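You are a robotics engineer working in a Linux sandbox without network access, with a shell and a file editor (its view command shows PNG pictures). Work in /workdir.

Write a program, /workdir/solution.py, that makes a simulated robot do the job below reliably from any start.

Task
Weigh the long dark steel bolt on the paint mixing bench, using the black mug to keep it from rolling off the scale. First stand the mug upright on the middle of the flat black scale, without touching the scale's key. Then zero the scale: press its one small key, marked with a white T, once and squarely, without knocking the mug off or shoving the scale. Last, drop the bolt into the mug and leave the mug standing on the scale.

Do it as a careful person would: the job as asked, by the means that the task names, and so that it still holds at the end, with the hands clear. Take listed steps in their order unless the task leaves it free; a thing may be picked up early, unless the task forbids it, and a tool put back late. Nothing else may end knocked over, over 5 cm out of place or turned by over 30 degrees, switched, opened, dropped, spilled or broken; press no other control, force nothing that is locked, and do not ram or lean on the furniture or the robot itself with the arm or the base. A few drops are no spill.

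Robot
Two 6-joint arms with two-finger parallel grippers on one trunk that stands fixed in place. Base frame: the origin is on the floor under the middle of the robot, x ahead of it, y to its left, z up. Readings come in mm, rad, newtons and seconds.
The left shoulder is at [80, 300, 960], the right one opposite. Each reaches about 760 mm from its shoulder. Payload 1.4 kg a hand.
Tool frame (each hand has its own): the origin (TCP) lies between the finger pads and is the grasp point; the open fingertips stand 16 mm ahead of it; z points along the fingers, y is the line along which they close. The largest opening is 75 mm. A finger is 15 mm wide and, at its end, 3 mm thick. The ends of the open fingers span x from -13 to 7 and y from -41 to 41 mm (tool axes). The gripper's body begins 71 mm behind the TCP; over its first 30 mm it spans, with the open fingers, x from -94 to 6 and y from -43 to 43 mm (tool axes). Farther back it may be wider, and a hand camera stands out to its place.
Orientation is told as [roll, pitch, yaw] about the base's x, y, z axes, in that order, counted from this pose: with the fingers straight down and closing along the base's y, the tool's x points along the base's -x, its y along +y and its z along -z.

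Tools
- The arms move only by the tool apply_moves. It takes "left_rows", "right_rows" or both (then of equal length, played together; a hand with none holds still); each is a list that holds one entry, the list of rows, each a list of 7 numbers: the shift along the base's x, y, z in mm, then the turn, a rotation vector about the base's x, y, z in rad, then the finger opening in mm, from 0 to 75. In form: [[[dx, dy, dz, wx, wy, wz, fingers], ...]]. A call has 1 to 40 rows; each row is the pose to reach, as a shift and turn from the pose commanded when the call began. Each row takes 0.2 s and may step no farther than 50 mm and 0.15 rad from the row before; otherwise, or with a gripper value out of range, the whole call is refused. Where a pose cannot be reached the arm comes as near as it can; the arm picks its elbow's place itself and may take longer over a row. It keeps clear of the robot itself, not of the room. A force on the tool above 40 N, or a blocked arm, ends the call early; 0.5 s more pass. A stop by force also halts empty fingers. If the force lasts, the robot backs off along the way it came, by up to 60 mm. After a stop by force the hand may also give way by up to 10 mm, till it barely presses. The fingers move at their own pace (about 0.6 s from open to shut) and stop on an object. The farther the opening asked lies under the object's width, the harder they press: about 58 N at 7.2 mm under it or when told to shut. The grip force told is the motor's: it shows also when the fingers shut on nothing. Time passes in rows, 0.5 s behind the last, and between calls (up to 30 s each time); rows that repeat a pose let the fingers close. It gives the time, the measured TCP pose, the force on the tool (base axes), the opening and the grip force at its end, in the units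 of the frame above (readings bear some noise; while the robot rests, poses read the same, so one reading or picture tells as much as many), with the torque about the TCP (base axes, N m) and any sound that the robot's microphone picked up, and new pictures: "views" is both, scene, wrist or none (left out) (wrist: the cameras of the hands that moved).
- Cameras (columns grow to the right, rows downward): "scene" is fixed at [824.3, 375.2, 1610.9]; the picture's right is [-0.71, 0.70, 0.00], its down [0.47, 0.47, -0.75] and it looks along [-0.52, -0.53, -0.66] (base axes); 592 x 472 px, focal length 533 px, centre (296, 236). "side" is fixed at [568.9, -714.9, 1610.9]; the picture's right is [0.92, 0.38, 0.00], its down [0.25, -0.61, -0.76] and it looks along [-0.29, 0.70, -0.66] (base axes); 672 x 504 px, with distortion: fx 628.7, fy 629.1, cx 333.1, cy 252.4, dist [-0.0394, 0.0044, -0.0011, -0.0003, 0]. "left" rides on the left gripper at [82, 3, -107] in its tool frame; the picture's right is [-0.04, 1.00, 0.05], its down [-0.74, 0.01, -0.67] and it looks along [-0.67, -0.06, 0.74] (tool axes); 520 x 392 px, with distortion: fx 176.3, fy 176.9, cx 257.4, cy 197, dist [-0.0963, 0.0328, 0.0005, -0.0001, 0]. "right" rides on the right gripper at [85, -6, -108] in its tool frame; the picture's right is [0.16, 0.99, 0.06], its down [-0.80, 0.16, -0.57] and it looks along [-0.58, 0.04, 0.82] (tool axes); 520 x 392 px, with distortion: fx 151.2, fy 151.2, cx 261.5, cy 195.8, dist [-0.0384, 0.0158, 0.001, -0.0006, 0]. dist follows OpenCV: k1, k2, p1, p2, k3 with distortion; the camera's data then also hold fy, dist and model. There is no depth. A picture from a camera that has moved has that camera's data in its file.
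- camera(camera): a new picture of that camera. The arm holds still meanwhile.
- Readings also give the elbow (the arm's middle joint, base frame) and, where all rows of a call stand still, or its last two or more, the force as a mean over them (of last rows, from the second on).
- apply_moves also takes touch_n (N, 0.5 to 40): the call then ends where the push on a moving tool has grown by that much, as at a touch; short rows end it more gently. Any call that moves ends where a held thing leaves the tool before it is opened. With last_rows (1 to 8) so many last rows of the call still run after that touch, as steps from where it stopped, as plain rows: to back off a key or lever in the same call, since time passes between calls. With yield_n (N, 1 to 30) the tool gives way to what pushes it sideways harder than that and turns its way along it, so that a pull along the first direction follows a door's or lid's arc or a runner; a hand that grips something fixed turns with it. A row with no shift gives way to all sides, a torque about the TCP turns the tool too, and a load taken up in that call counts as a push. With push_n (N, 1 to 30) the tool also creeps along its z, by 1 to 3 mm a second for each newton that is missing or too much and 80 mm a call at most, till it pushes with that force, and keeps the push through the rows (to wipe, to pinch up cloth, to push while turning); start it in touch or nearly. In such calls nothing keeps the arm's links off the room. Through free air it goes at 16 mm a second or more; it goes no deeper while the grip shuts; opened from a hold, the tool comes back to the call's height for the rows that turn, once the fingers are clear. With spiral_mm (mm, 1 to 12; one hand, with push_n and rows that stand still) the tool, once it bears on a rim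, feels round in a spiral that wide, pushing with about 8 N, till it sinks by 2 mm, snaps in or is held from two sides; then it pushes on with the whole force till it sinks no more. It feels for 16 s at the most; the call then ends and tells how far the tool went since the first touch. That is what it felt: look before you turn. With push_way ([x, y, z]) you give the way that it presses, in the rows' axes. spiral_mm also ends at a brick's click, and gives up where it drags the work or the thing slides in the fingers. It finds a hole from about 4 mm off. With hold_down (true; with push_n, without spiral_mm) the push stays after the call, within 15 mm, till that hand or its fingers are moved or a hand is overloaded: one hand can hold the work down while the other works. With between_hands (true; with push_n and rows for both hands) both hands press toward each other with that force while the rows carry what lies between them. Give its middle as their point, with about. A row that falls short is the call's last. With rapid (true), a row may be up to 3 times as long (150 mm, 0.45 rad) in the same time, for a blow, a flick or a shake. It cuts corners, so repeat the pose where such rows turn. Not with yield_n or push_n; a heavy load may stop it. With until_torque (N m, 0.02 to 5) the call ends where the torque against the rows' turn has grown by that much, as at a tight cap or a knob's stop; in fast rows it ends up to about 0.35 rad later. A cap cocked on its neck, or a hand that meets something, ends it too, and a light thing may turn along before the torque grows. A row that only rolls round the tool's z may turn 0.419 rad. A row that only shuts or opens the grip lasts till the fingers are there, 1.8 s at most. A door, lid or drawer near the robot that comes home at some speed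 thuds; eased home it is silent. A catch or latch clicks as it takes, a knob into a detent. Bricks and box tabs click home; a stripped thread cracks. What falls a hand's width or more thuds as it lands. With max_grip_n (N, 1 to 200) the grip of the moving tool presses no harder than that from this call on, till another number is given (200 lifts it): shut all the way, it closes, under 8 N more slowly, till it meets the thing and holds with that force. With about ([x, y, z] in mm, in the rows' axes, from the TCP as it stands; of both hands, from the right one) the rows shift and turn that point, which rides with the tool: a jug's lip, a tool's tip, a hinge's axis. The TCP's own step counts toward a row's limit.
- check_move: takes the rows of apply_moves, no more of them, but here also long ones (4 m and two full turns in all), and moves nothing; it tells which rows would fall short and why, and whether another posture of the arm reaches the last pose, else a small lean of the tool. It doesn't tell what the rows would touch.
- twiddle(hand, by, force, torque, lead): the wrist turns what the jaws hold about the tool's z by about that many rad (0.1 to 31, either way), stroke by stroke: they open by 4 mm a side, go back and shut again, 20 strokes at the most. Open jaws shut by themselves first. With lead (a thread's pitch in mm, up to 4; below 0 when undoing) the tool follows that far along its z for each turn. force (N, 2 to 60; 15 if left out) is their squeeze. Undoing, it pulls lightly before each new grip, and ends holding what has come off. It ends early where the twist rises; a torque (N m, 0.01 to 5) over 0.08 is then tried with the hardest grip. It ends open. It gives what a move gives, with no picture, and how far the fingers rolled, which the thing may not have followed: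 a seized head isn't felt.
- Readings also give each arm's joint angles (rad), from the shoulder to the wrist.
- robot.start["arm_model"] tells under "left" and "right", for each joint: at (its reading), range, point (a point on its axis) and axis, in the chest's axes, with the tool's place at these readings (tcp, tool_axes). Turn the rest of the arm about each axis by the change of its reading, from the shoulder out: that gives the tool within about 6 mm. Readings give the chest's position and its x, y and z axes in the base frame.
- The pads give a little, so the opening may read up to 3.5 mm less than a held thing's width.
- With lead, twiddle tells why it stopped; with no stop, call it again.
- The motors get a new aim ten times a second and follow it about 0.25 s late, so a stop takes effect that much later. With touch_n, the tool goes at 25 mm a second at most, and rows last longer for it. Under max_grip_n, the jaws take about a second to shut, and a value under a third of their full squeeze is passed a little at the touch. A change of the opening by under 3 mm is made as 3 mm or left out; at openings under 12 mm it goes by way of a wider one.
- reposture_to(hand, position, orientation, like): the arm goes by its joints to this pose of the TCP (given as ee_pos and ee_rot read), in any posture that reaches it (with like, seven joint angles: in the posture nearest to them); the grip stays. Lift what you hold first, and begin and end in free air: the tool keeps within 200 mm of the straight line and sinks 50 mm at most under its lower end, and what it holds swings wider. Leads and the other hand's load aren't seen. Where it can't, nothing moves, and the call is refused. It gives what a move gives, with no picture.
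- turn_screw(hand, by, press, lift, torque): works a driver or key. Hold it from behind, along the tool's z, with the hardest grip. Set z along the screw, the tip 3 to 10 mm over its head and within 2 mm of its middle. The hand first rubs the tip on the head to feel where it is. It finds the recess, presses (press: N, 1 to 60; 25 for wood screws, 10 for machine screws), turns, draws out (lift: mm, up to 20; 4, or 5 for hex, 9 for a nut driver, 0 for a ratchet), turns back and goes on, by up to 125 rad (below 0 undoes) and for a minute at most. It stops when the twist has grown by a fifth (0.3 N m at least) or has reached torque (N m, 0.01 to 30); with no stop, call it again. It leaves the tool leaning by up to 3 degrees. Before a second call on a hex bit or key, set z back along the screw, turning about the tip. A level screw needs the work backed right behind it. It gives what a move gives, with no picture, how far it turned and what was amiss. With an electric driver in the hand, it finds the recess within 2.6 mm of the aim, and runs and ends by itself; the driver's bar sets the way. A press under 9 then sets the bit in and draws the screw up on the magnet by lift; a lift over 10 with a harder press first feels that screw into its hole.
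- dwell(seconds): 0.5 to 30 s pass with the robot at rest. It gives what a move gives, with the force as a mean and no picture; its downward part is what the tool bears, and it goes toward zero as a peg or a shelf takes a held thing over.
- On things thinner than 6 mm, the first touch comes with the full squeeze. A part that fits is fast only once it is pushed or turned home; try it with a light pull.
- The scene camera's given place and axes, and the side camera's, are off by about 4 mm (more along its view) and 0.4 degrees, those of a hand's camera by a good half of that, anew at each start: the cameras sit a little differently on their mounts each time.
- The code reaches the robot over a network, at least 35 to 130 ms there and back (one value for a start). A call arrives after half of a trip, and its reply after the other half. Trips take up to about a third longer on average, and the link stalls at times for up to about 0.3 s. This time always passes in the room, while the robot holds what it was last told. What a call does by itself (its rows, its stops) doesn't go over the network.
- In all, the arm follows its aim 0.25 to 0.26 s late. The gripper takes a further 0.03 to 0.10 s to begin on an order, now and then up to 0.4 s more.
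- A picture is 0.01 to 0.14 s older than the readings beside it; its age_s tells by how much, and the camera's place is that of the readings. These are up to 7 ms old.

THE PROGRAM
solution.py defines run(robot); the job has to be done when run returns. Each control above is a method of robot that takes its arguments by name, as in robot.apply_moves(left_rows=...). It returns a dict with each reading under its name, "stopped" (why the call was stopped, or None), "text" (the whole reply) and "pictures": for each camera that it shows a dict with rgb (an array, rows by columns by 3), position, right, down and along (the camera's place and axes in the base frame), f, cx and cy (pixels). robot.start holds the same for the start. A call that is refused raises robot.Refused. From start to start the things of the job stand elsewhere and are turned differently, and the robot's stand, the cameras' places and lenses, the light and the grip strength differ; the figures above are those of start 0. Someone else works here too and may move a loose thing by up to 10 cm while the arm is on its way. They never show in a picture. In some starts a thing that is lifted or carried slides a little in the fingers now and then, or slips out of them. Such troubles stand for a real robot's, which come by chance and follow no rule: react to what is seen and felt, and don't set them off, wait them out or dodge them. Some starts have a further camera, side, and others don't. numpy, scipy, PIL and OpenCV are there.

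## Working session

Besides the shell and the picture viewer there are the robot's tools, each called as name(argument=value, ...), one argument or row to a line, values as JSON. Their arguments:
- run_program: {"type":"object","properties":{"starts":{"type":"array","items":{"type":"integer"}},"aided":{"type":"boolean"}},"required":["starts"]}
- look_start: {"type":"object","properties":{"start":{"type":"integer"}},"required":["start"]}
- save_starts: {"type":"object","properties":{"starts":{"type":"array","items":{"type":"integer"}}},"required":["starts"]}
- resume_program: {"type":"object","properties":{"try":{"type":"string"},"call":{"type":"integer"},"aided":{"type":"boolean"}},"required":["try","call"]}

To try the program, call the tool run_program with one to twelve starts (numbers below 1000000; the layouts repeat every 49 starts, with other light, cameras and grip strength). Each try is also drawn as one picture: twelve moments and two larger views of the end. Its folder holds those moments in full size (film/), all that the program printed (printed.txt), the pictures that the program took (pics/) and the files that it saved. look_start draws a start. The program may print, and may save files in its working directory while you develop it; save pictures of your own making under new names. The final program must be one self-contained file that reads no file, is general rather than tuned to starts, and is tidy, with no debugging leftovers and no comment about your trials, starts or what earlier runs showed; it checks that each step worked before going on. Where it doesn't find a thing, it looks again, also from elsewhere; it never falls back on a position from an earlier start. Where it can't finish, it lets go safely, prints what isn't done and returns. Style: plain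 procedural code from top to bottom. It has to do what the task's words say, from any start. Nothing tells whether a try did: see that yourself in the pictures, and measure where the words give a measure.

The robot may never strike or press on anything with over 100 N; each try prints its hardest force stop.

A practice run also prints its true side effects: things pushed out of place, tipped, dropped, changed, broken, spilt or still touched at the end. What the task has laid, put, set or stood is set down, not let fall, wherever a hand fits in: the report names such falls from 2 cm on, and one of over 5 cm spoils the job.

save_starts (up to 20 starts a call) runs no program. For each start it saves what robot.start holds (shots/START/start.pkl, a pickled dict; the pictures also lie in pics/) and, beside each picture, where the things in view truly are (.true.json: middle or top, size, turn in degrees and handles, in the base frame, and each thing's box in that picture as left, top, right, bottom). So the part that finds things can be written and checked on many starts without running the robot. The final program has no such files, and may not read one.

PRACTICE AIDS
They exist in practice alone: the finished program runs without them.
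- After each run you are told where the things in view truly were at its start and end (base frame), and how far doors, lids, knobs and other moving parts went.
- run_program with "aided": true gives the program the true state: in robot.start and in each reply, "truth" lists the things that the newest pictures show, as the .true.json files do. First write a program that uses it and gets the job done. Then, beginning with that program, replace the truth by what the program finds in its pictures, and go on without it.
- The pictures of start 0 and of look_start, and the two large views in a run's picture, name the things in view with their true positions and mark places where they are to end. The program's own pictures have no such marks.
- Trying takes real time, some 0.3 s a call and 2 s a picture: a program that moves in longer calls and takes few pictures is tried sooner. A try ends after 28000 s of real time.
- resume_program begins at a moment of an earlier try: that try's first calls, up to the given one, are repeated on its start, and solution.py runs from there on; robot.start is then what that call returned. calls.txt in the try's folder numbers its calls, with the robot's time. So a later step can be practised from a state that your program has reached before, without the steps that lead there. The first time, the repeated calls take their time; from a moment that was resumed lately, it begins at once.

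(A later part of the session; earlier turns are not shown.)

```bash
cd /workdir && wc -l src/* && cat src/10_head* src/50_task*
```

```text
  105 src/10_head.py
   69 src/20_body.py
  195 src/30_vision.py
  212 src/35_search.py
  173 src/40_motion.py
  124 src/45_plan.py
  457 src/50_task.py
 1335 total
"""Weigh a bolt: stand the mug on the scale, press the tare key, put the bolt into the mug.

Things are found by matching their outlines to the pictures. The fixed cameras give rough places;
each hand measures its own tilt against the level scale and then aims with its own camera.
Lengths are in mm and angles in rad. A pose is a pair (position, rotation matrix).
"""
import itertools
from types import SimpleNamespace

import cv2
import numpy as np
from scipy.ndimage import gaussian_filter1d, map_coordinates, maximum_filter
from scipy.optimize import least_squares
from scipy.spatial.transform import Rotation

DEG = np.pi / 180
X, Y, Z = np.eye(3)
SIDES = {"left": 1, "right": -1}

# The robot, in base or tool axes.
FINGERS_DOWN = np.diag([-1.0, 1.0, -1.0])
ARM_BASE = np.array([60.0, 300.0, 960.0])
SHOULDER_OFFSET, UPPER_ARM, FOREARM, WRIST_LINK = 20.0, 264.0, 252.3, 74.0
WRIST = np.array([-44.0, 0.0, -166.4])
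FINGERTIP = np.array([-1.0, 0.0, 16.0])
FINGER_Z, FINGER_REAR = (-56, -45, -30, 0, 16), 6.0
FINGER_FRONT, FINGER_THICKNESS = (-94, -80, -52, -22, -8), (24, 21, 16, 6.5, 3)

# The part of the bench that is searched, and the height at which the search begins.
BENCH_X, BENCH_Y, BENCH_Z = (290.0, 800.0), (-560.0, 490.0), 880.0

# The scale: origin in the middle of its top, x from the display toward the far edge.
SCALE_HALF, SCALE_CORNER, SCALE_HEIGHT = (110.0, 85.0), 20.0, 18.0
DISPLAY, DISPLAY_HALF = np.array([-87.0, 0.0, 0.3]), (12.6, 31.0)
KEY = np.array([-86.0, -55.0, 3.0])
PAN = np.array([13.0, 0.0, 0.0])

# The mug: origin in the middle of its rim, z upward, x toward the handle.
MUG_RADIUS, MUG_WALL, MUG_HEIGHT, HANDLE_REACH = 39.0, 4.0, 95.0, 77.0

# The bolt: origin in its middle, z toward the head.
BOLT_HALF, SHANK_RADIUS, HEAD_RADIUS, HEAD_LENGTH = 32.5, 6.0, 10.2, 8.0
BOLT_REST_HEIGHT, BOLT_REST_SLOPE = 8.3, 5 * DEG

# How high the hands travel above the bench, and the carried mug above the scale.
TRAVEL_HEIGHT, MUG_CLEARANCE = 185.0, 21.0

# How far outward an idle arm is swung.
PARKING = 42 * DEG

# Finger openings.
MUG_OPENING, BOLT_OPENING, RELEASE_OPENING = 38.0, 36.0, 23.0


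class Trouble(Exception):
    """A step could not be done."""


# ---------------------------------------------------------------- geometry

def unit(v):
    return v / (np.linalg.norm(v, axis=-1, keepdims=True) + 1e-12)


def turn(vector):
    return Rotation.from_rotvec(vector).as_matrix()


def turn_vector(rotation):
    return Rotation.from_matrix(rotation).as_rotvec()


def heading(v):
    return np.arctan2(v[..., 1], v[..., 0])


def bearing(angle):
    return np.stack([np.cos(angle), np.sin(angle), np.zeros_like(angle)], -1)


def wrapped(angle):
    return (angle + np.pi) % (2 * np.pi) - np.pi


def level_distance(a, b):
    return np.linalg.norm((a - b)[..., :2], axis=-1)


def to_world(pose, points):
    return pose[0] + points @ pose[1].T


def to_local(pose, points):
    return (points - pose[0]) @ pose[1]


def box(xs, ys, zs):
    return np.array(list(itertools.product(xs, ys, zs)), float)


def lying_bolt(yaw):
    """Rotation of a bolt that rests on the bench with its head toward yaw."""
    return turn(yaw * Z) @ turn((np.pi / 2 - BOLT_REST_SLOPE) * Y)


# ---------------------------------------------------------------- finding things

def fixed_views(job):
    for camera in job.fixed:
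        yield look(job, camera)


def all_views(job):
    """Pictures of the bench from more and more places: fixed cameras, with the arms elsewhere, and the hands."""
    for outward in (PARKING, 10 * DEG, -20 * DEG):
        park_both(job, outward)
        yield from fixed_views(job)
    park_both(job)
    for hand, side in SIDES.items():
        for x, y in ((480, 40), (640, 40), (640, 280), (480, 280), (480, 420)):
            yield lookout(job, hand, np.array([x, side * y, BENCH_Z]))
        park(job, hand)


def first_found(job, views, search):
    return next((found for found in (search(job, view) for view in views) if found is not None), None)


def find(job, name, search):
    pose = first_found(job, all_views(job), search)
    if pose is None:
        raise Trouble(f"the {name} is not to be seen")
    return pose


def alike(a, b, distance, angle):
    return level_distance(a[0], b[0]) < distance and np.linalg.norm(turn_vector(a[1] @ b[1].T)) < angle


def scale_in(job, view):
    """The scale in a picture, or None. Where it lies in a new place, that place is noted."""
    if view["name"] in SIDES:
        spread, reaches, tolerance = (6, 6, 5, 0.015, 0.015, 0.025), (26, 16, 10, 6, 4, 2), 25
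    else:
        spread, reaches, tolerance = (5, 5, 0.1, 1e-3, 1e-3, 0.02), (6, 5, 4, 2), 9
    seen = None
    if job.scale is not None:
        poses = [fit_outline(view, scale_outline, job.scale, spread, reaches[skip:]) for skip in (0, 2)]
        seen = best_of([(support(view, scale_outline, pose)[0], pose) for pose in poses], 0.64)
        print("SCALE", view["name"], seen and seen[0] - job.scale[0], seen and turn_vector(seen[1] @ job.scale[1].T) / DEG, *[support(view, scale_outline, p) for p in poses])  #D
    seen = seen or search_scale(view)
    if seen is not None and (job.scale is None or not alike(seen, job.scale, tolerance, 10 * DEG)):
        job.scale = np.r_[seen[0][:2], BENCH_Z + SCALE_HEIGHT], turn(heading(seen[1][:, 0]) * Z)
        print("SCALE NEW", job.scale[0], heading(seen[1][:, 0]) / DEG)  #D
    return seen


def calibrate(job, hand):
    """Measure how a hand truly lies against its readings, from its picture of the scale."""
    for back in (150, 190, 120, 230, 150):
        scale = job.scale
        seen = search_scale(lookout(job, hand, scale[0], back))
        tool = tool_pose(job, hand)
        park(job, hand)
        first_found(job, fixed_views(job), scale_in)
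        if seen is not None and job.scale is scale and alike(seen, scale, 70, 15 * DEG):
            wrist, fix = to_world(tool, WRIST), scale[1] @ seen[1].T
            job.tilt[hand] = tool[1].T @ fix @ tool[1]
            job.shift[hand] = scale[0] - (wrist + fix @ (seen[0] - wrist))
            print("CAL", hand, job.shift[hand], turn_vector(job.tilt[hand]) / DEG)  #D
            return
    raise Trouble(f"the {hand} hand's camera does not see the scale")


def survey(job):
    """Find the scale, and make all cameras and both hands agree on its place."""
    find(job, "scale", scale_in)
    for view in fixed_views(job):
        seen = search_scale(view)
        if seen is not None and alike(seen, job.scale, 60, 5 * DEG):
            job.shift[view["name"]] = job.scale[0] - seen[0]
    for hand in SIDES:
        calibrate(job, hand)


def note_mug(job, view, rim):
    """Note an upright mug's pose, turned to where the pictures of it at this place show its handle."""
    if job.mug is None or level_distance(rim, job.mug[0]) > 25:
        job.handle_votes *= 0.25
    job.handle_votes += handle_evidence(view, (rim, np.eye(3)))
    smooth = gaussian_filter1d(job.handle_votes, 1.6, mode="wrap")
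    job.mug = rim, turn(np.argmax(smooth) * 5 * DEG * Z)
    return job.mug


def mug_in(job, view):
    """The mug, standing close to where it was or anywhere on the bench or the scale, or None."""
    def followed(tilt):
        if job.mug is None or view["name"] not in SIDES:
            return []
        poses = [fit_outline(view, mug_outline, job.mug, (8, 8, 6, tilt, tilt, 1e-4), reaches)
                 for reaches in ((20, 12, 7, 4, 2), (7, 4, 2))]
        return [(rate_mug(view, pose, 0.12) - tilt / 2, pose) for pose in poses if abs(pose[0][2] - job.mug[0][2]) < 22]

    fits = followed(0.015)
    if best_of(fits, 0.7) is None:
        fits += followed(0.15)
        for raised_by in (0, SCALE_HEIGHT):
            pose = search_mug(view, BENCH_Z + raised_by)
            if pose is not None and over_scale(job, pose[0]) == bool(raised_by):
                fits.append((rate_mug(view, pose), pose))
    seen = best_of(fits, 0.47)
    print("MUG", view["name"], seen and seen[0], seen and seen[1][:2, 2] / DEG, tuple(f[0] for f in fits))  #D
    return seen and note_mug(job, view, seen[0])


def over_scale(job, point):
    return bool(np.all(np.abs(to_local(job.scale, point)[:2]) < SCALE_HALF))


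def bolt_in(job, view, near=None, radius=0.0):
    """The bolt, lying on the bench, or None."""
    seen = search_bolt(without(view, scale_parts(job.scale) + mug_parts(job.mug)), BENCH_Z, near, radius)
    print("BOLT", view["name"], seen and seen[0], seen and heading(seen[1][:, 2]) / DEG)  #D
    return seen


def digits_in(job, view):
    view = without(view, mug_parts(job.mug)[:1])
    scale = scale_in(job, view)
    print("DIGITS", view["name"], scale and display_digits(view, scale))  #D
    return scale and display_digits(view, scale)


def display_views(job, hand):
    yield look(job, hand)
    yield lookout(job, hand, job.scale[0])
    park(job, hand)
    yield from fixed_views(job)


def read_display(job, hand):
    """Let the scale settle and count the digits that it shows; None if no camera can read them."""
    job.reading = job.robot.dwell(seconds=3)
    return first_found(job, display_views(job, hand), digits_in)


# ---------------------------------------------------------------- holding things

def is_holding(job, hand):
    return job.opening[hand] == 0 and width(job, hand) > 0.8


def in_hand(job, hand, pose):
    tool = tool_pose(job, hand)
    return to_local(tool, pose[0]), tool[1].T @ pose[1]


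def carried(job, hand, held):
    tool = tool_pose(job, hand)
    return to_world(tool, held[0]), tool[1] @ held[1]


def let_go(job, hand, opening=MUG_OPENING):
    """Open the fingers and draw them up and back."""
    set_fingers(job, hand, opening)
    back = -tool_pose(job, hand)[1][:, 2] * [1, 1, 0]
    move_by(job, hand, 40 * Z + 12 * back)
    move_by(job, hand, 25 * Z + 25 * back)


# ---------------------------------------------------------------- the mug

def mug_at_fingers(job, hand, held):
    """The mug's pose in the hand as the hand's camera shows it, or None."""
    view = look(job, hand)
    poses = [fit_outline(view, mug_outline, carried(job, hand, held), (4, 4, 4, 0.05, 0.05, 1e-4), reaches)
             for reaches in ((25, 14, 8, 4, 2), (8, 4, 2))]
    pose = best_of([(support(view, mug_outline, pose)[0], pose) for pose in poses], 0.45)
    print("HELD", pose and pose[0], pose and pose[1][:2, 2] / DEG, tuple(support(view, mug_outline, p)[0] for p in poses), pose and in_hand(job, hand, pose)[0])  #D
    return pose and in_hand(job, hand, pose)


def hover_over_mug(job, hand):
    """Bring the open fingers over the mug's wall, following the mug if it moves; gives the plan, or None."""
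    for _ in range(4):
        planned = job.mug
        plan = plan_mug(job, hand, planned, to_world(job.scale, PAN + MUG_HEIGHT * Z))
        print("PLAN mug", plan.cost, plan.pitch / DEG, plan.side, plan.take_yaw / DEG, plan.put_yaw / DEG, "handle", heading(planned[1][:, 0]) / DEG)  #D
        for back, up in ((25, 80), (5, 52)):
            position, rotation = rim_grasp(job.mug[0], plan.take_yaw, plan.pitch, plan.side)
            arrive(job, hand, (position + up * Z - back * bearing(plan.take_yaw), rotation), 8)
            if mug_in(job, look(job, hand)) is None:
                return None
            moved = level_distance(job.mug[0], planned[0]) > 20
            if moved or angle_to_handle(job.mug, plan.take_yaw, plan.side) < 62 * DEG:
                lift(job, hand, 80 - up)
                break
        else:
            return plan
    return None


def grip_mug(job, hand, plan):
    """Sink over the mug's wall and shut the fingers; gives the mug's pose in the hand, or None."""
    position, rotation = rim_grasp(job.mug[0], plan.take_yaw, plan.pitch, plan.side)
    move_to(job, hand, (position + 38 * Z, rotation), 60)
    if lower(job, hand, position) != "there" and tool_pose(job, hand)[0][2] > position[2] + 8:
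        return None
    held = mug_at_fingers(job, hand, in_hand(job, hand, job.mug))
    if held is None or level_distance(carried(job, hand, held)[0], job.mug[0]) > 12:
        return None
    set_fingers(job, hand, 0)
    return held if is_holding(job, hand) and width(job, hand) < 20 else None


def carry_mug(job, hand, plan, held):
    """Carry the mug onto the scale from its side, clear of the key, and set it down; ends if it slips out."""
    def foot():
        return to_world(carried(job, hand, held), -MUG_HEIGHT * Z)

    def tool_for(place, up, yaw):
        rotation = hand_rotation(yaw, plan.pitch)
        return np.r_[place[:2], pan_height + up] - rotation @ to_world(held, -MUG_HEIGHT * Z), rotation

    pan_height = foot()[2] + (0 if over_scale(job, foot()) else SCALE_HEIGHT)
    lift(job, hand, pan_height + MUG_CLEARANCE - foot()[2])
    for leg in range(6):
        if not is_holding(job, hand):
            return
        held = mug_at_fingers(job, hand, held) or held
        hidden = mug_parts(carried(job, hand, held))
        first_found(job, (without(view, hidden) for view in fixed_views(job)), scale_in)
        goal = to_world(job.scale, PAN)
        if leg > 0 and level_distance(foot(), goal) < 10:
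            break
        lift(job, hand, pan_height + MUG_CLEARANCE - 4 - foot()[2])
        if not is_holding(job, hand):
            return
        if leg == 0:
            halfway = to_world(job.scale, to_local(job.scale, foot())[1] / 2 * Y)
            move_to(job, hand, tool_for(halfway, MUG_CLEARANCE, (plan.take_yaw + plan.put_yaw) / 2), 100, keep_level=True)
        else:
            move_to(job, hand, tool_for(goal, MUG_CLEARANCE, plan.put_yaw), 100, keep_level=True)
    scale = scale_in(job, without(look(job, hand), mug_parts(carried(job, hand, held)))) or job.scale
    goal = to_world(scale, PAN)
    move_to(job, hand, tool_for(goal, MUG_CLEARANCE - 3, plan.put_yaw), 60, keep_level=True)
    if is_holding(job, hand):
        lower(job, hand, tool_for(goal, 0, plan.put_yaw)[0], 20)
        print("SET", tool_pose(job, hand)[0] - tool_for(goal, 0, plan.put_yaw)[0])  #D


def mug_is_centred(job, view, tolerance):
    """Whether the mug just seen in this picture stands on the middle of the scale."""
    if level_distance(job.mug[0], job.scale[0]) > 150:
        return False
    scale = scale_in(job, without(view, mug_parts(job.mug))) or job.scale
    print("CENTRED", to_local(scale, job.mug[0] - MUG_HEIGHT * Z) - PAN)  #D
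    return level_distance(job.mug[0], to_world(scale, PAN)) < tolerance


def stand_mug_on_scale(job, tolerance=17.0):
    """Look where the mug stands and move it till it stands on the middle of the scale."""
    hand = "right"
    job.opening[hand] = MUG_OPENING
    for attempt in range(9):
        if job.mug is None:
            find(job, "mug", mug_in)
        view = lookout(job, hand, job.mug[0], 50)
        if mug_in(job, view) is None:
            job.mug = None
            continue
        if mug_is_centred(job, view, tolerance + attempt):
            return
        plan = hover_over_mug(job, hand)
        if plan is None:
            continue
        held = grip_mug(job, hand, plan)
        if held is not None:
            carry_mug(job, hand, plan, held)
            rim, rotation = carried(job, hand, held)
            rim[2] = BENCH_Z + MUG_HEIGHT + SCALE_HEIGHT * over_scale(job, rim)
            turned = heading(rotation[:, 0]) - heading(job.mug[1][:, 0])
            job.handle_votes = np.roll(job.handle_votes, round(turned / (5 * DEG))) / 2
            job.mug = rim, turn(turned * Z) @ job.mug[1]
        let_go(job, hand)
    raise Trouble("the mug could not be carried to the scale's middle")


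def keep_mug_on_scale(job):
    """Look at the mug again, and put it back if it has been moved."""
    stand_mug_on_scale(job, 30.0)


# ---------------------------------------------------------------- the key

def hover_over_key(job, hand, rotation):
    """Bring the shut fingertips over the key; gives the tool's position at the key, or None if something is amiss."""
    job.opening[hand] = 0
    planned, tip = job.scale, rotation @ (FINGERTIP + 3 * X)
    travel(job, hand, (to_world(planned, KEY) + 48 * Z - tip, rotation))
    view = without(look(job, hand), mug_parts(job.mug)[:1])
    scale = scale_in(job, view) or planned
    if job.scale is not planned or display_digits(view, scale) == 1:
        return None
    key = search_key(view, to_world(scale, KEY))
    if key is None:
        return None
    move_to(job, hand, (key + 32 * Z - tip, rotation), 40)
    closer = search_key(look(job, hand), key)
    print("KEY", key - to_world(scale, KEY), closer is not None and closer - key)  #D
    key = key if closer is None else closer
    move_to(job, hand, (key + 19 * Z - tip, rotation), 40)
    return key - tip


def zero_scale(job):
    """Press the key once; it is tried again only if it neither clicked nor zeroed the display."""
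    for _ in range(4):
        plans = {hand: plan_press(job, hand) for hand in SIDES}
        hand = min(SIDES, key=lambda hand: plans[hand][0] + 2 * SIDES[hand])
        print("PLAN press", hand, plans[hand][0], Rotation.from_matrix(plans[hand][1] @ FINGERS_DOWN).as_euler("ZXY") / DEG)  #D
        at_key = hover_over_key(job, hand, plans[hand][1])
        if at_key is not None:
            clicked = lower(job, hand, at_key, 14) == "click"
            print("PRESS", clicked, tool_pose(job, hand)[0] - at_key)  #D
            move_by(job, hand, -(5 if clicked else 9) * Z, 12)
            clicked = clicked or heard_click(job)
            lift(job, hand, 35)
            for _ in range(3):
                digits = read_display(job, hand)
                if digits == 1 or (clicked and digits is None):
                    return
            if clicked:
                raise Trouble("the key clicked, but the display did not go to zero")
        keep_mug_on_scale(job)
    raise Trouble("the key could not be pressed")


# ---------------------------------------------------------------- the bolt

def hover_over_bolt(job, hand, bolt, grasp):
    """Bring the open fingers over the bolt; gives its pose as seen from there, or None if it has moved."""
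    for go, up in ((travel, 50), (arrive, 27)):
        position, rotation = bolt_grasp(bolt, *grasp, up)
        go(job, hand, (position, rotation))
        view = look(job, hand)
        seen = bolt_in(job, view, bolt[0], 80)
        if seen is None:
            continue
        # From so low, the picture tells the direction to the bolt much better than its distance.
        ray = unit(seen[0] - view["eye"])
        position = seen[0] + ray * np.clip((bolt[0] - seen[0]) @ ray, 7 / ray[2], -7 / ray[2])
        turned = wrapped(2 * (heading(seen[1][:, 2]) - heading(bolt[1][:, 2]))) / 2
        if level_distance(position, bolt[0]) > 22 or abs(turned) > 20 * DEG:
            return None
        bolt = position, turn(turned * Z) @ bolt[1]
    return bolt


def grip_bolt(job, hand, bolt, grasp):
    """Sink till the fingertips touch the ground, shut them and lift; gives the bolt's pose in the hand, or None."""
    move_to(job, hand, bolt_grasp(bolt, *grasp, 19), 40)
    position, rotation = bolt_grasp(bolt, *grasp)
    lower(job, hand, position, 20)
    print("DOWN", tool_pose(job, hand)[0] - position)  #D
    look(job, hand)  #D
    set_fingers(job, hand, 0)
    print("GRIP", width(job, hand))  #D
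    if not 4 < width(job, hand) < 23:
        set_fingers(job, hand, BOLT_OPENING)
    lift(job, hand, 25)
    look(job, hand)  #D
    return (to_local((position, rotation), bolt[0]), rotation.T @ bolt[1]) if is_holding(job, hand) else None


def drop_bolt(job, hand, held):
    """Reach into the mug with the bolt and open the fingers; tells whether it was let go in there."""
    for _ in range(4):
        planned = job.mug
        for go, back, up in ((travel, 30, 35), (arrive, 0, 18)):
            (position, rotation), _ = plan_release(job, hand, held)
            lowest = to_world((position, rotation), to_world(held, np.vstack(bolt_parts())))[:, 2].min()
            print("PLAN release", Rotation.from_matrix(rotation @ FINGERS_DOWN).as_euler("ZXY") / DEG, lowest - job.mug[0][2])  #D
            above = position + (job.mug[0][2] + up - lowest) * Z
            go(job, hand, (above - back * bearing(azimuth(hand, position)), rotation))
            if not is_holding(job, hand):
                return False
            bolt = [to_world(carried(job, hand, held), part) for part in bolt_parts()]
            if mug_in(job, without(look(job, hand), bolt, 4)) is None:
                find(job, "mug", mug_in)
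                mug_in(job, lookout(job, hand, job.mug[0], 50))
                break
            if level_distance(job.mug[0], planned[0]) > 22:
                break
        else:
            (position, rotation), _ = plan_release(job, hand, held)
            arrive(job, hand, (np.r_[position[:2], above[2] - 5], rotation), 5, 40)
            lower(job, hand, position)
            print("IN", tool_pose(job, hand)[0] - position)  #D
            look(job, "scene")  #D
            if not is_holding(job, hand):
                return False
            if tool_pose(job, hand)[0][2] < above[2] - up - 15:
                let_go(job, hand, RELEASE_OPENING)
                return True
            lift(job, hand, 40)
    raise Trouble("the bolt could not be brought into the mug")


def put_bolt_in_mug(job):
    """Fetch the bolt till the display shows its weight."""
    for _ in range(7):
        park_both(job)
        obstacles = np.vstack([red_obstacles(fixed_views(job)), mug_columns(job.mug)])
        bolt = find(job, "bolt", bolt_in)
        hand = min(SIDES, key=lambda hand: plan_bolt(job, hand, bolt, obstacles)[0])
        job.opening[hand] = BOLT_OPENING
        bolt = bolt_in(job, lookout(job, hand, bolt[0], 30), bolt[0], 120) or bolt
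        _, grasp = plan_bolt(job, hand, bolt, obstacles)
        print("PLAN bolt", hand, _, np.array(grasp) / [DEG, DEG, DEG, 1])  #D
        bolt = hover_over_bolt(job, hand, bolt, grasp)
        held = bolt and grip_bolt(job, hand, bolt, grasp)
        if held is None:
            continue
        drop_bolt(job, hand, held)
        lookout(job, hand, job.scale[0])
        if read_display(job, hand) != 1:
            return
    raise Trouble("the bolt could not be picked up and carried")


# ---------------------------------------------------------------- the job

def clear_hands(job):
    """Set down whatever is still held, and take both hands away."""
    for hand in SIDES:
        if is_holding(job, hand):
            lower(job, hand, np.r_[tool_pose(job, hand)[0][:2], BENCH_Z])
            let_go(job, hand)
    park_both(job)


def run(robot):
    cameras = list(robot.start["pictures"])
    job = SimpleNamespace(robot=robot, reading=robot.start, scale=None, mug=None, handle_votes=np.zeros(72),
                          fixed=[camera for camera in cameras if camera not in SIDES], parked={},
                          shift={camera: np.zeros(3) for camera in cameras},
                          tilt={hand: np.eye(3) for hand in SIDES}, opening={hand: MUG_OPENING for hand in SIDES})
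    steps = [(survey, "find the scale"),
             (stand_mug_on_scale, "stand the mug on the scale"),
             (zero_scale, "zero the scale"),
             (put_bolt_in_mug, "drop the bolt into the mug"),
             (keep_mug_on_scale, "see that the mug still stands on the scale")]
    try:
        while steps:
            steps[0][0](job)
            steps.pop(0)
        print("Done: the bolt is in the mug on the zeroed scale.")
    except (Trouble, robot.Refused) as trouble:
        print(f"Not done: {'; '.join(name for _, name in steps)}. Reason: {trouble}.")
    clear_hands(job)
```

```bash
cd /workdir && cat src/40_motion* src/45_plan*
```

```text
# ---------------------------------------------------------------- moving and looking
# Poses are kept in a frame in which all cameras and both hands agree on the scale's place.

def hand_rotation(yaw, pitch, lean=0.0):
    """Fingers down, pitched forward, leaned about the forward direction, and turned to face yaw."""
    angles = np.stack(np.broadcast_arrays(yaw, lean, -np.asarray(pitch)), -1)
    return Rotation.from_euler("ZXY", angles).as_matrix() @ FINGERS_DOWN


def tool_pose(job, hand):
    pose = read_pose(job.reading, hand)
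    rotation = pose[1] @ job.tilt[hand]
    return to_world(pose, WRIST) + job.shift[hand] - rotation @ WRIST, rotation


def margin(job, hand, position, rotation):
    as_read = rotation @ job.tilt[hand].T
    return reach_margin(hand, position + rotation @ WRIST - job.shift[hand], as_read)


def azimuth(hand, position):
    return heading(position - arm_base(hand))


def width(job, hand):
    return job.reading[hand + "_gripper_width"]


def heard_click(job):
    return "click" in str(job.reading.get("heard"))


def send(job, hand, shifts, turns=np.zeros(3), **options):
    """Play rows of shifts and turns; tells why the call stopped early, or None."""
    rows = np.empty((len(shifts), 7))
    rows[:, :3], rows[:, 3:6], rows[:, 6] = shifts, turns, job.opening[hand]
    job.reading = job.robot.apply_moves(**{hand + "_rows": [rows.tolist()]}, **options)
    return job.reading["stopped"]


def set_fingers(job, hand, opening, **options):
    job.opening[hand] = opening
    send(job, hand, np.zeros((3, 3)), **options)


def move_by(job, hand, shift, speed=60.0, **options):
    count = int(np.clip(np.ceil(np.linalg.norm(shift) / (0.2 * speed)), 1, 40))
    return send(job, hand, np.outer(np.arange(1, count + 1) / count, shift), **options)


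def move_to(job, hand, pose, speed=150.0, keep_level=False, **options):
    """Swing round the arm's base to a pose, pitching forward on the way where the reach asks for it."""
    start, base = tool_pose(job, hand), arm_base(hand)
    sweep = wrapped(azimuth(hand, pose[0]) - azimuth(hand, start[0]))
    back = turn(-sweep * Z)
    travel, twist = back @ (pose[0] - base) - (start[0] - base), turn_vector(back @ pose[1] @ start[1].T)
    effort = max(np.linalg.norm(pose[0] - start[0]), 350 * (np.linalg.norm(twist) + abs(sweep)))
    count = int(np.ceil(1.5 * effort / (0.2 * speed))) + 1
    share = (1 - np.cos(np.linspace(0, np.pi, count + 1)))[:, None] / 2
    swing = turn(share * sweep * Z)
    positions = base + np.einsum("nij,nj->ni", swing, start[0] - base + share * travel)
    rotations = swing @ turn(share * twist) @ start[1]
    if not keep_level:
        axes = np.cross(bearing(azimuth(hand, positions)), Z) * np.sin(np.pi * share)
        paths = [turn(extra * DEG * axes) @ rotations for extra in range(0, min(3 * count, 40), 3)]
        rotations = max(paths, key=lambda path: min(np.floor(margin(job, hand, positions, path).min()), 6))
    if count > 40:
        half = count // 2
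        return (move_to(job, hand, (positions[half], rotations[half]), speed, keep_level, **options)
                or move_to(job, hand, pose, speed, keep_level, **options))
    return send(job, hand, positions[1:] - start[0], turn_vector(rotations[1:] @ start[1].T), **options)


def arrive(job, hand, pose, tolerance=12.0, speed=150.0):
    """Move through free air and make up for the arm's lag."""
    for _ in range(3):
        stopped = move_to(job, hand, pose, speed)
        miss = np.linalg.norm(tool_pose(job, hand)[0] - pose[0])
        if stopped or miss < tolerance:
            break
    return miss < tolerance + 12


def lower(job, hand, goal, beyond=0.0, step=2.5):
    """Sink in small steps to the goal, or at most beyond it; tells "there", "touch" or "click".

    The joints' friction hides light touches from the force reading, so a touch is taken to be
    where the soft arm stops following its command.
    """
    heights = [tool_pose(job, hand)[0][2]]
    for _ in range(60):
        gap = goal - tool_pose(job, hand)[0]
        if gap[2] > beyond - 1.5:
            return "there"
        started = heights[0] - heights[-1] > 2.0
        if len(heights) > (3 if started else 6) and heights[-4] - heights[-1] < 0.6 * step:
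            return "touch"
        moving = len(heights) < 2 or heights[-2] - heights[-1] > 0.5 * step
        sideways = np.clip(0.5 * gap[:2], -2, 2) * moving
        send(job, hand, np.array([[*sideways, -(np.clip(-gap[2] / 3, step, 8) if moving else step)]]))
        if heard_click(job):
            return "click"
        heights.append(tool_pose(job, hand)[0][2])
    return "touch"


def lift(job, hand, height, speed=60.0):
    """Rise by a height, making up for the way that the soft arm has been pressed or loaded."""
    goal = tool_pose(job, hand)[0][2] + height
    for _ in range(3):
        gap = goal - tool_pose(job, hand)[0][2]
        if gap < 4 or move_by(job, hand, gap * Z, speed):
            break


def easy_pose(job, hand, position, pitch=15 * DEG):
    """The pose at a position that faces away from the arm's base and is pitched no more than needed."""
    rotations = hand_rotation(azimuth(hand, position), np.arange(pitch, 80 * DEG, 2 * DEG))
    return position, rotations[np.argmax(np.minimum(margin(job, hand, position, rotations), 15))]


def go_over(job, hand, pose):
    """Go to a pose by way of the free air above everything on the bench."""
    position, rotation = tool_pose(job, hand)
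    height = BENCH_Z + TRAVEL_HEIGHT
    if position[2] < height - 20:
        move_to(job, hand, raised(job, hand, (position, rotation), height))
    if pose[0][2] < height - 20:
        move_to(job, hand, raised(job, hand, pose, height))
    return arrive(job, hand, pose)


def raised(job, hand, pose, height):
    """The pose straight above another, pitched away from the arm's base as far as the reach asks."""
    position = np.r_[pose[0][:2], height]
    rotations = turn(np.outer(np.arange(0, 60, 2) * DEG, np.cross(bearing(azimuth(hand, position)), Z))) @ pose[1]
    return position, rotations[np.argmax(np.minimum(margin(job, hand, position, rotations), 12))]


def park(job, hand, outward=PARKING):
    if job.parked.get(hand) != outward:
        position = arm_base(hand) + 260 * bearing(np.float64(SIDES[hand] * outward))
        go_over(job, hand, easy_pose(job, hand, np.r_[position[:2], BENCH_Z + TRAVEL_HEIGHT]))
        job.parked[hand] = outward


def park_both(job, outward=PARKING):
    for hand in sorted(SIDES, key=lambda hand: hand in job.parked):
        park(job, hand, outward)


def travel(job, hand, pose):
    """Take a hand out over the bench, with the other one out of its way."""
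    park(job, "left" if hand == "right" else "right")
    job.parked.pop(hand, None)
    go_over(job, hand, pose)


def look(job, camera):
    reply = job.robot.camera(camera=camera)
    job.reading = {**job.reading, **reply}
    return make_view(job.reading, camera, job.shift[camera], job.tilt.get(camera))


def lookout(job, hand, target, back=130.0):
    """Bring the hand's camera over a place on the bench and take a picture."""
    outward = bearing(azimuth(hand, target))
    radius = np.clip(level_distance(target, arm_base(hand)) - back, 240, 480)
    position = np.r_[(arm_base(hand) + radius * outward)[:2], BENCH_Z + TRAVEL_HEIGHT]
    travel(job, hand, easy_pose(job, hand, position))
    return look(job, hand)


# ---------------------------------------------------------------- choosing poses

def reach_cost(job, hand, positions, rotations, headroom):
    """Grows where a pose, or the one headroom above it, nears the end of the arm's reach."""
    room = np.minimum(*(margin(job, hand, positions + up * Z, rotations) for up in (0, headroom)))
    return 0.3 * np.maximum(25 - room, 0) + 20 * np.maximum(8 - room, 0)


def clash_cost(positions, rotations, opening, obstacles):
    """Grows where the hand, at a pose or on its way down to it, nears columns (x, y, radius, top)."""
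    points = positions[:, None] + np.einsum("nij,pj->npi", rotations, hand_points(opening))
    gap = np.full(points.shape[:2], np.inf)
    for x, y, radius, top in obstacles:
        gap = np.minimum(gap, np.maximum(np.hypot(points[..., 0] - x, points[..., 1] - y) - radius, points[..., 2] - top))
    return 0.15 * np.maximum(25 - gap.min(1), 0) ** 2


def mug_columns(mug):
    return np.array([[*mug[0][:2], MUG_RADIUS, mug[0][2]],
                     [*to_world(mug, (HANDLE_REACH - 18) * X)[:2], 18, mug[0][2] - 5]])


def rim_grasp(rim, yaw, pitch, side):
    """The tool pose that holds the wall on the left (1) or right (-1) of a mug, the fingers' width centred on it."""
    depth = np.interp(pitch, [35 * DEG, 65 * DEG], [32, 22])
    sin, cos = np.sin(pitch), np.cos(pitch)
    tip_width = FINGER_REAR - FINGER_FRONT[-1]
    taper = np.arctan2(FINGER_FRONT[-1] - FINGER_FRONT[-3], FINGER_Z[-1] - FINGER_Z[-3])
    tip = FINGERTIP[2] * sin - FINGER_REAR * cos
    rear = tip - depth * np.tan(pitch)
    front = tip + tip_width * cos + (depth - tip_width * sin) * np.tan(taper - pitch)
    to_rim = [(rear + front) / 2, -side * (MUG_RADIUS - MUG_WALL), depth - FINGER_REAR * sin - FINGERTIP[2] * cos]
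    return rim - turn(np.multiply.outer(yaw, Z)) @ to_rim, hand_rotation(yaw, pitch)


def angle_to_handle(mug, yaw, side):
    return np.abs(wrapped(yaw + side * 100 * DEG - heading(mug[1][:, 0])))


def plan_mug(job, hand, mug, goal):
    """One pitch and side that serve at both ends of the carry, with a yaw for each end."""
    offsets = np.arange(-45, 46, 5) * DEG
    plans = []
    for pitch, side in itertools.product(np.arange(26, 72, 2) * DEG, (1, -1)):
        take, put = (azimuth(hand, rim) + offsets for rim in (mug[0], goal))
        take_cost = (reach_cost(job, hand, *rim_grasp(mug[0], take, pitch, side), 50) + 15 * offsets ** 2
                     + 0.02 * np.maximum(100 - angle_to_handle(mug, take, side) / DEG, 0) ** 2)
        put_cost = reach_cost(job, hand, *rim_grasp(goal, put, pitch, side), 35) + 15 * offsets ** 2
        plans.append(SimpleNamespace(cost=pitch / DEG - side + take_cost.min() + put_cost.min(), pitch=pitch, side=side,
                                     take_yaw=take[take_cost.argmin()], put_yaw=put[put_cost.argmin()]))
    return min(plans, key=lambda plan: plan.cost)


def plan_press(job, hand):
    """The cost of the most upright rotation that reaches the key and keeps clear of the mug, and that rotation."""
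    key, mug = to_world(job.scale, KEY), job.mug
    offset, pitch, lean = (box(range(-90, 91, 10), range(0, 50, 3), range(-12, 13, 6)) * DEG).T
    rotations = hand_rotation(azimuth(hand, key) + offset, pitch, lean)
    positions = key - rotations @ FINGERTIP
    hides_display = azimuth(hand, key) + offset > heading(job.scale[1][:, 0]) + 60 * DEG
    cost = (reach_cost(job, hand, positions, rotations, 45) + clash_cost(positions, rotations, 0, mug_columns(mug))
            + (pitch + 1.5 * np.abs(lean)) / DEG + 4 * offset ** 2 + 5 * hides_display)
    return cost.min(), rotations[cost.argmin()]


def bolt_grasp(bolt, flip, pitch, lean, along, up=0.0):
    """The tool pose whose fingertips stand up from the ground, on both sides of a point along the bolt."""
    yaw = heading(bolt[1][:, 2]) + flip
    rotation, down = hand_rotation(yaw, pitch, lean), hand_rotation(yaw, 0 * pitch, lean)[..., 2]
    position = bolt[0] + np.multiply.outer(along, bolt[1][:, 2]) - rotation @ FINGERTIP
    corners = box((FINGER_FRONT[-1], FINGER_REAR), (-8, 8), (FINGERTIP[2],))
    above = position[..., 2] + (rotation[..., 2, :] @ corners.T).min(-1) - (bolt[0][2] - BOLT_REST_HEIGHT)
    return position - ((above - up) / down[..., 2])[..., None] * down, rotation


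def bolt_depths(held, pitches):
    """For each pitch: how far the held bolt's middle can go below the rim, and how far forward of the mug's axis."""
    points = np.vstack([hand_points(RELEASE_OPENING), to_world(held, np.vstack(bolt_parts()))]) - held[0]
    forward = np.arange(-8, 9, 2.0)
    points = np.einsum("nij,pj->npi", hand_rotation(0.0, pitches), points)[:, None] + forward[:, None, None] * X
    radius = np.hypot(points[..., 0], points[..., 1])
    over_rim = (radius > MUG_RADIUS - MUG_WALL - 6) & (radius < HANDLE_REACH + 10)
    depth = np.where(over_rim, points[..., 2] - 4, points[..., 2] + MUG_HEIGHT - 20).min(-1)
    return depth.max(1), forward[(depth - 0.05 * np.abs(forward)).argmax(1)]


def plan_release(job, hand, held):
    """The pose that holds the bolt deepest in the mug with the fingers clear of its wall, and its cost."""
    pitches, offsets = np.arange(20, 71, 5) * DEG, np.arange(-30, 31, 10) * DEG
    depth, forward = (np.repeat(value, len(offsets)) for value in bolt_depths(held, pitches))
    pitch, offset, _ = box(pitches, offsets, (0,)).T
    yaw = azimuth(hand, job.mug[0]) + offset
    rotations = hand_rotation(yaw, pitch)
    positions = job.mug[0] + forward[:, None] * bearing(yaw) - np.outer(depth, Z) - rotations @ held[0]
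    cost = reach_cost(job, hand, positions, rotations, 55) - depth + 10 * offset ** 2 + 0.1 * pitch / DEG
    return (positions[cost.argmin()], rotations[cost.argmin()]), cost.min()


def plan_bolt(job, hand, bolt, obstacles):
    """The grasp (flip, pitch, lean, along) that is within reach, is clear, and lets the bolt deep into the mug."""
    leans = np.arange(-35, 36, 5) * DEG
    obstacles = obstacles[level_distance(obstacles[:, :3], bolt[0]) < 220]
    plans = []
    for flip, pitch in itertools.product((0, np.pi), np.arange(-15, 41, 5) * DEG):
        holds = []
        for along in range(-16, 14, 4):
            tool = bolt_grasp(bolt, flip, pitch, 0.0, along)
            held = to_local(tool, bolt[0]), tool[1].T @ bolt[1]
            head = to_world(held, bolt_parts()[1] * [0.8, 0.8, 1])
            free = np.maximum(np.interp(head[:, 2], FINGER_Z, FINGER_FRONT) - head[:, 0], head[:, 0] - FINGER_REAR)
            if free.min() > 5:
                holds.append((plan_release(job, hand, held)[1], along))
        if holds:
            release_cost, along = min(holds)
            positions, rotations = bolt_grasp(bolt, flip, pitch + 0 * leans, leans, along + 0 * leans)
            body = np.vstack(camera_parts() + hand_parts(BOLT_OPENING)[:2])
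            body_height = positions[:, 2] + (rotations[:, 2] @ body.T).min(1) - (bolt[0][2] - BOLT_REST_HEIGHT)
            cost = (release_cost + reach_cost(job, hand, positions, rotations, 40) + 0.05 * (leans / DEG) ** 2
                    + clash_cost(positions, rotations, BOLT_OPENING, obstacles)
                    + 0.1 * np.maximum(28 - body_height, 0) ** 2)
            plans.append((cost.min(), (flip, pitch, leans[cost.argmin()], along)))
    return min(plans)
```

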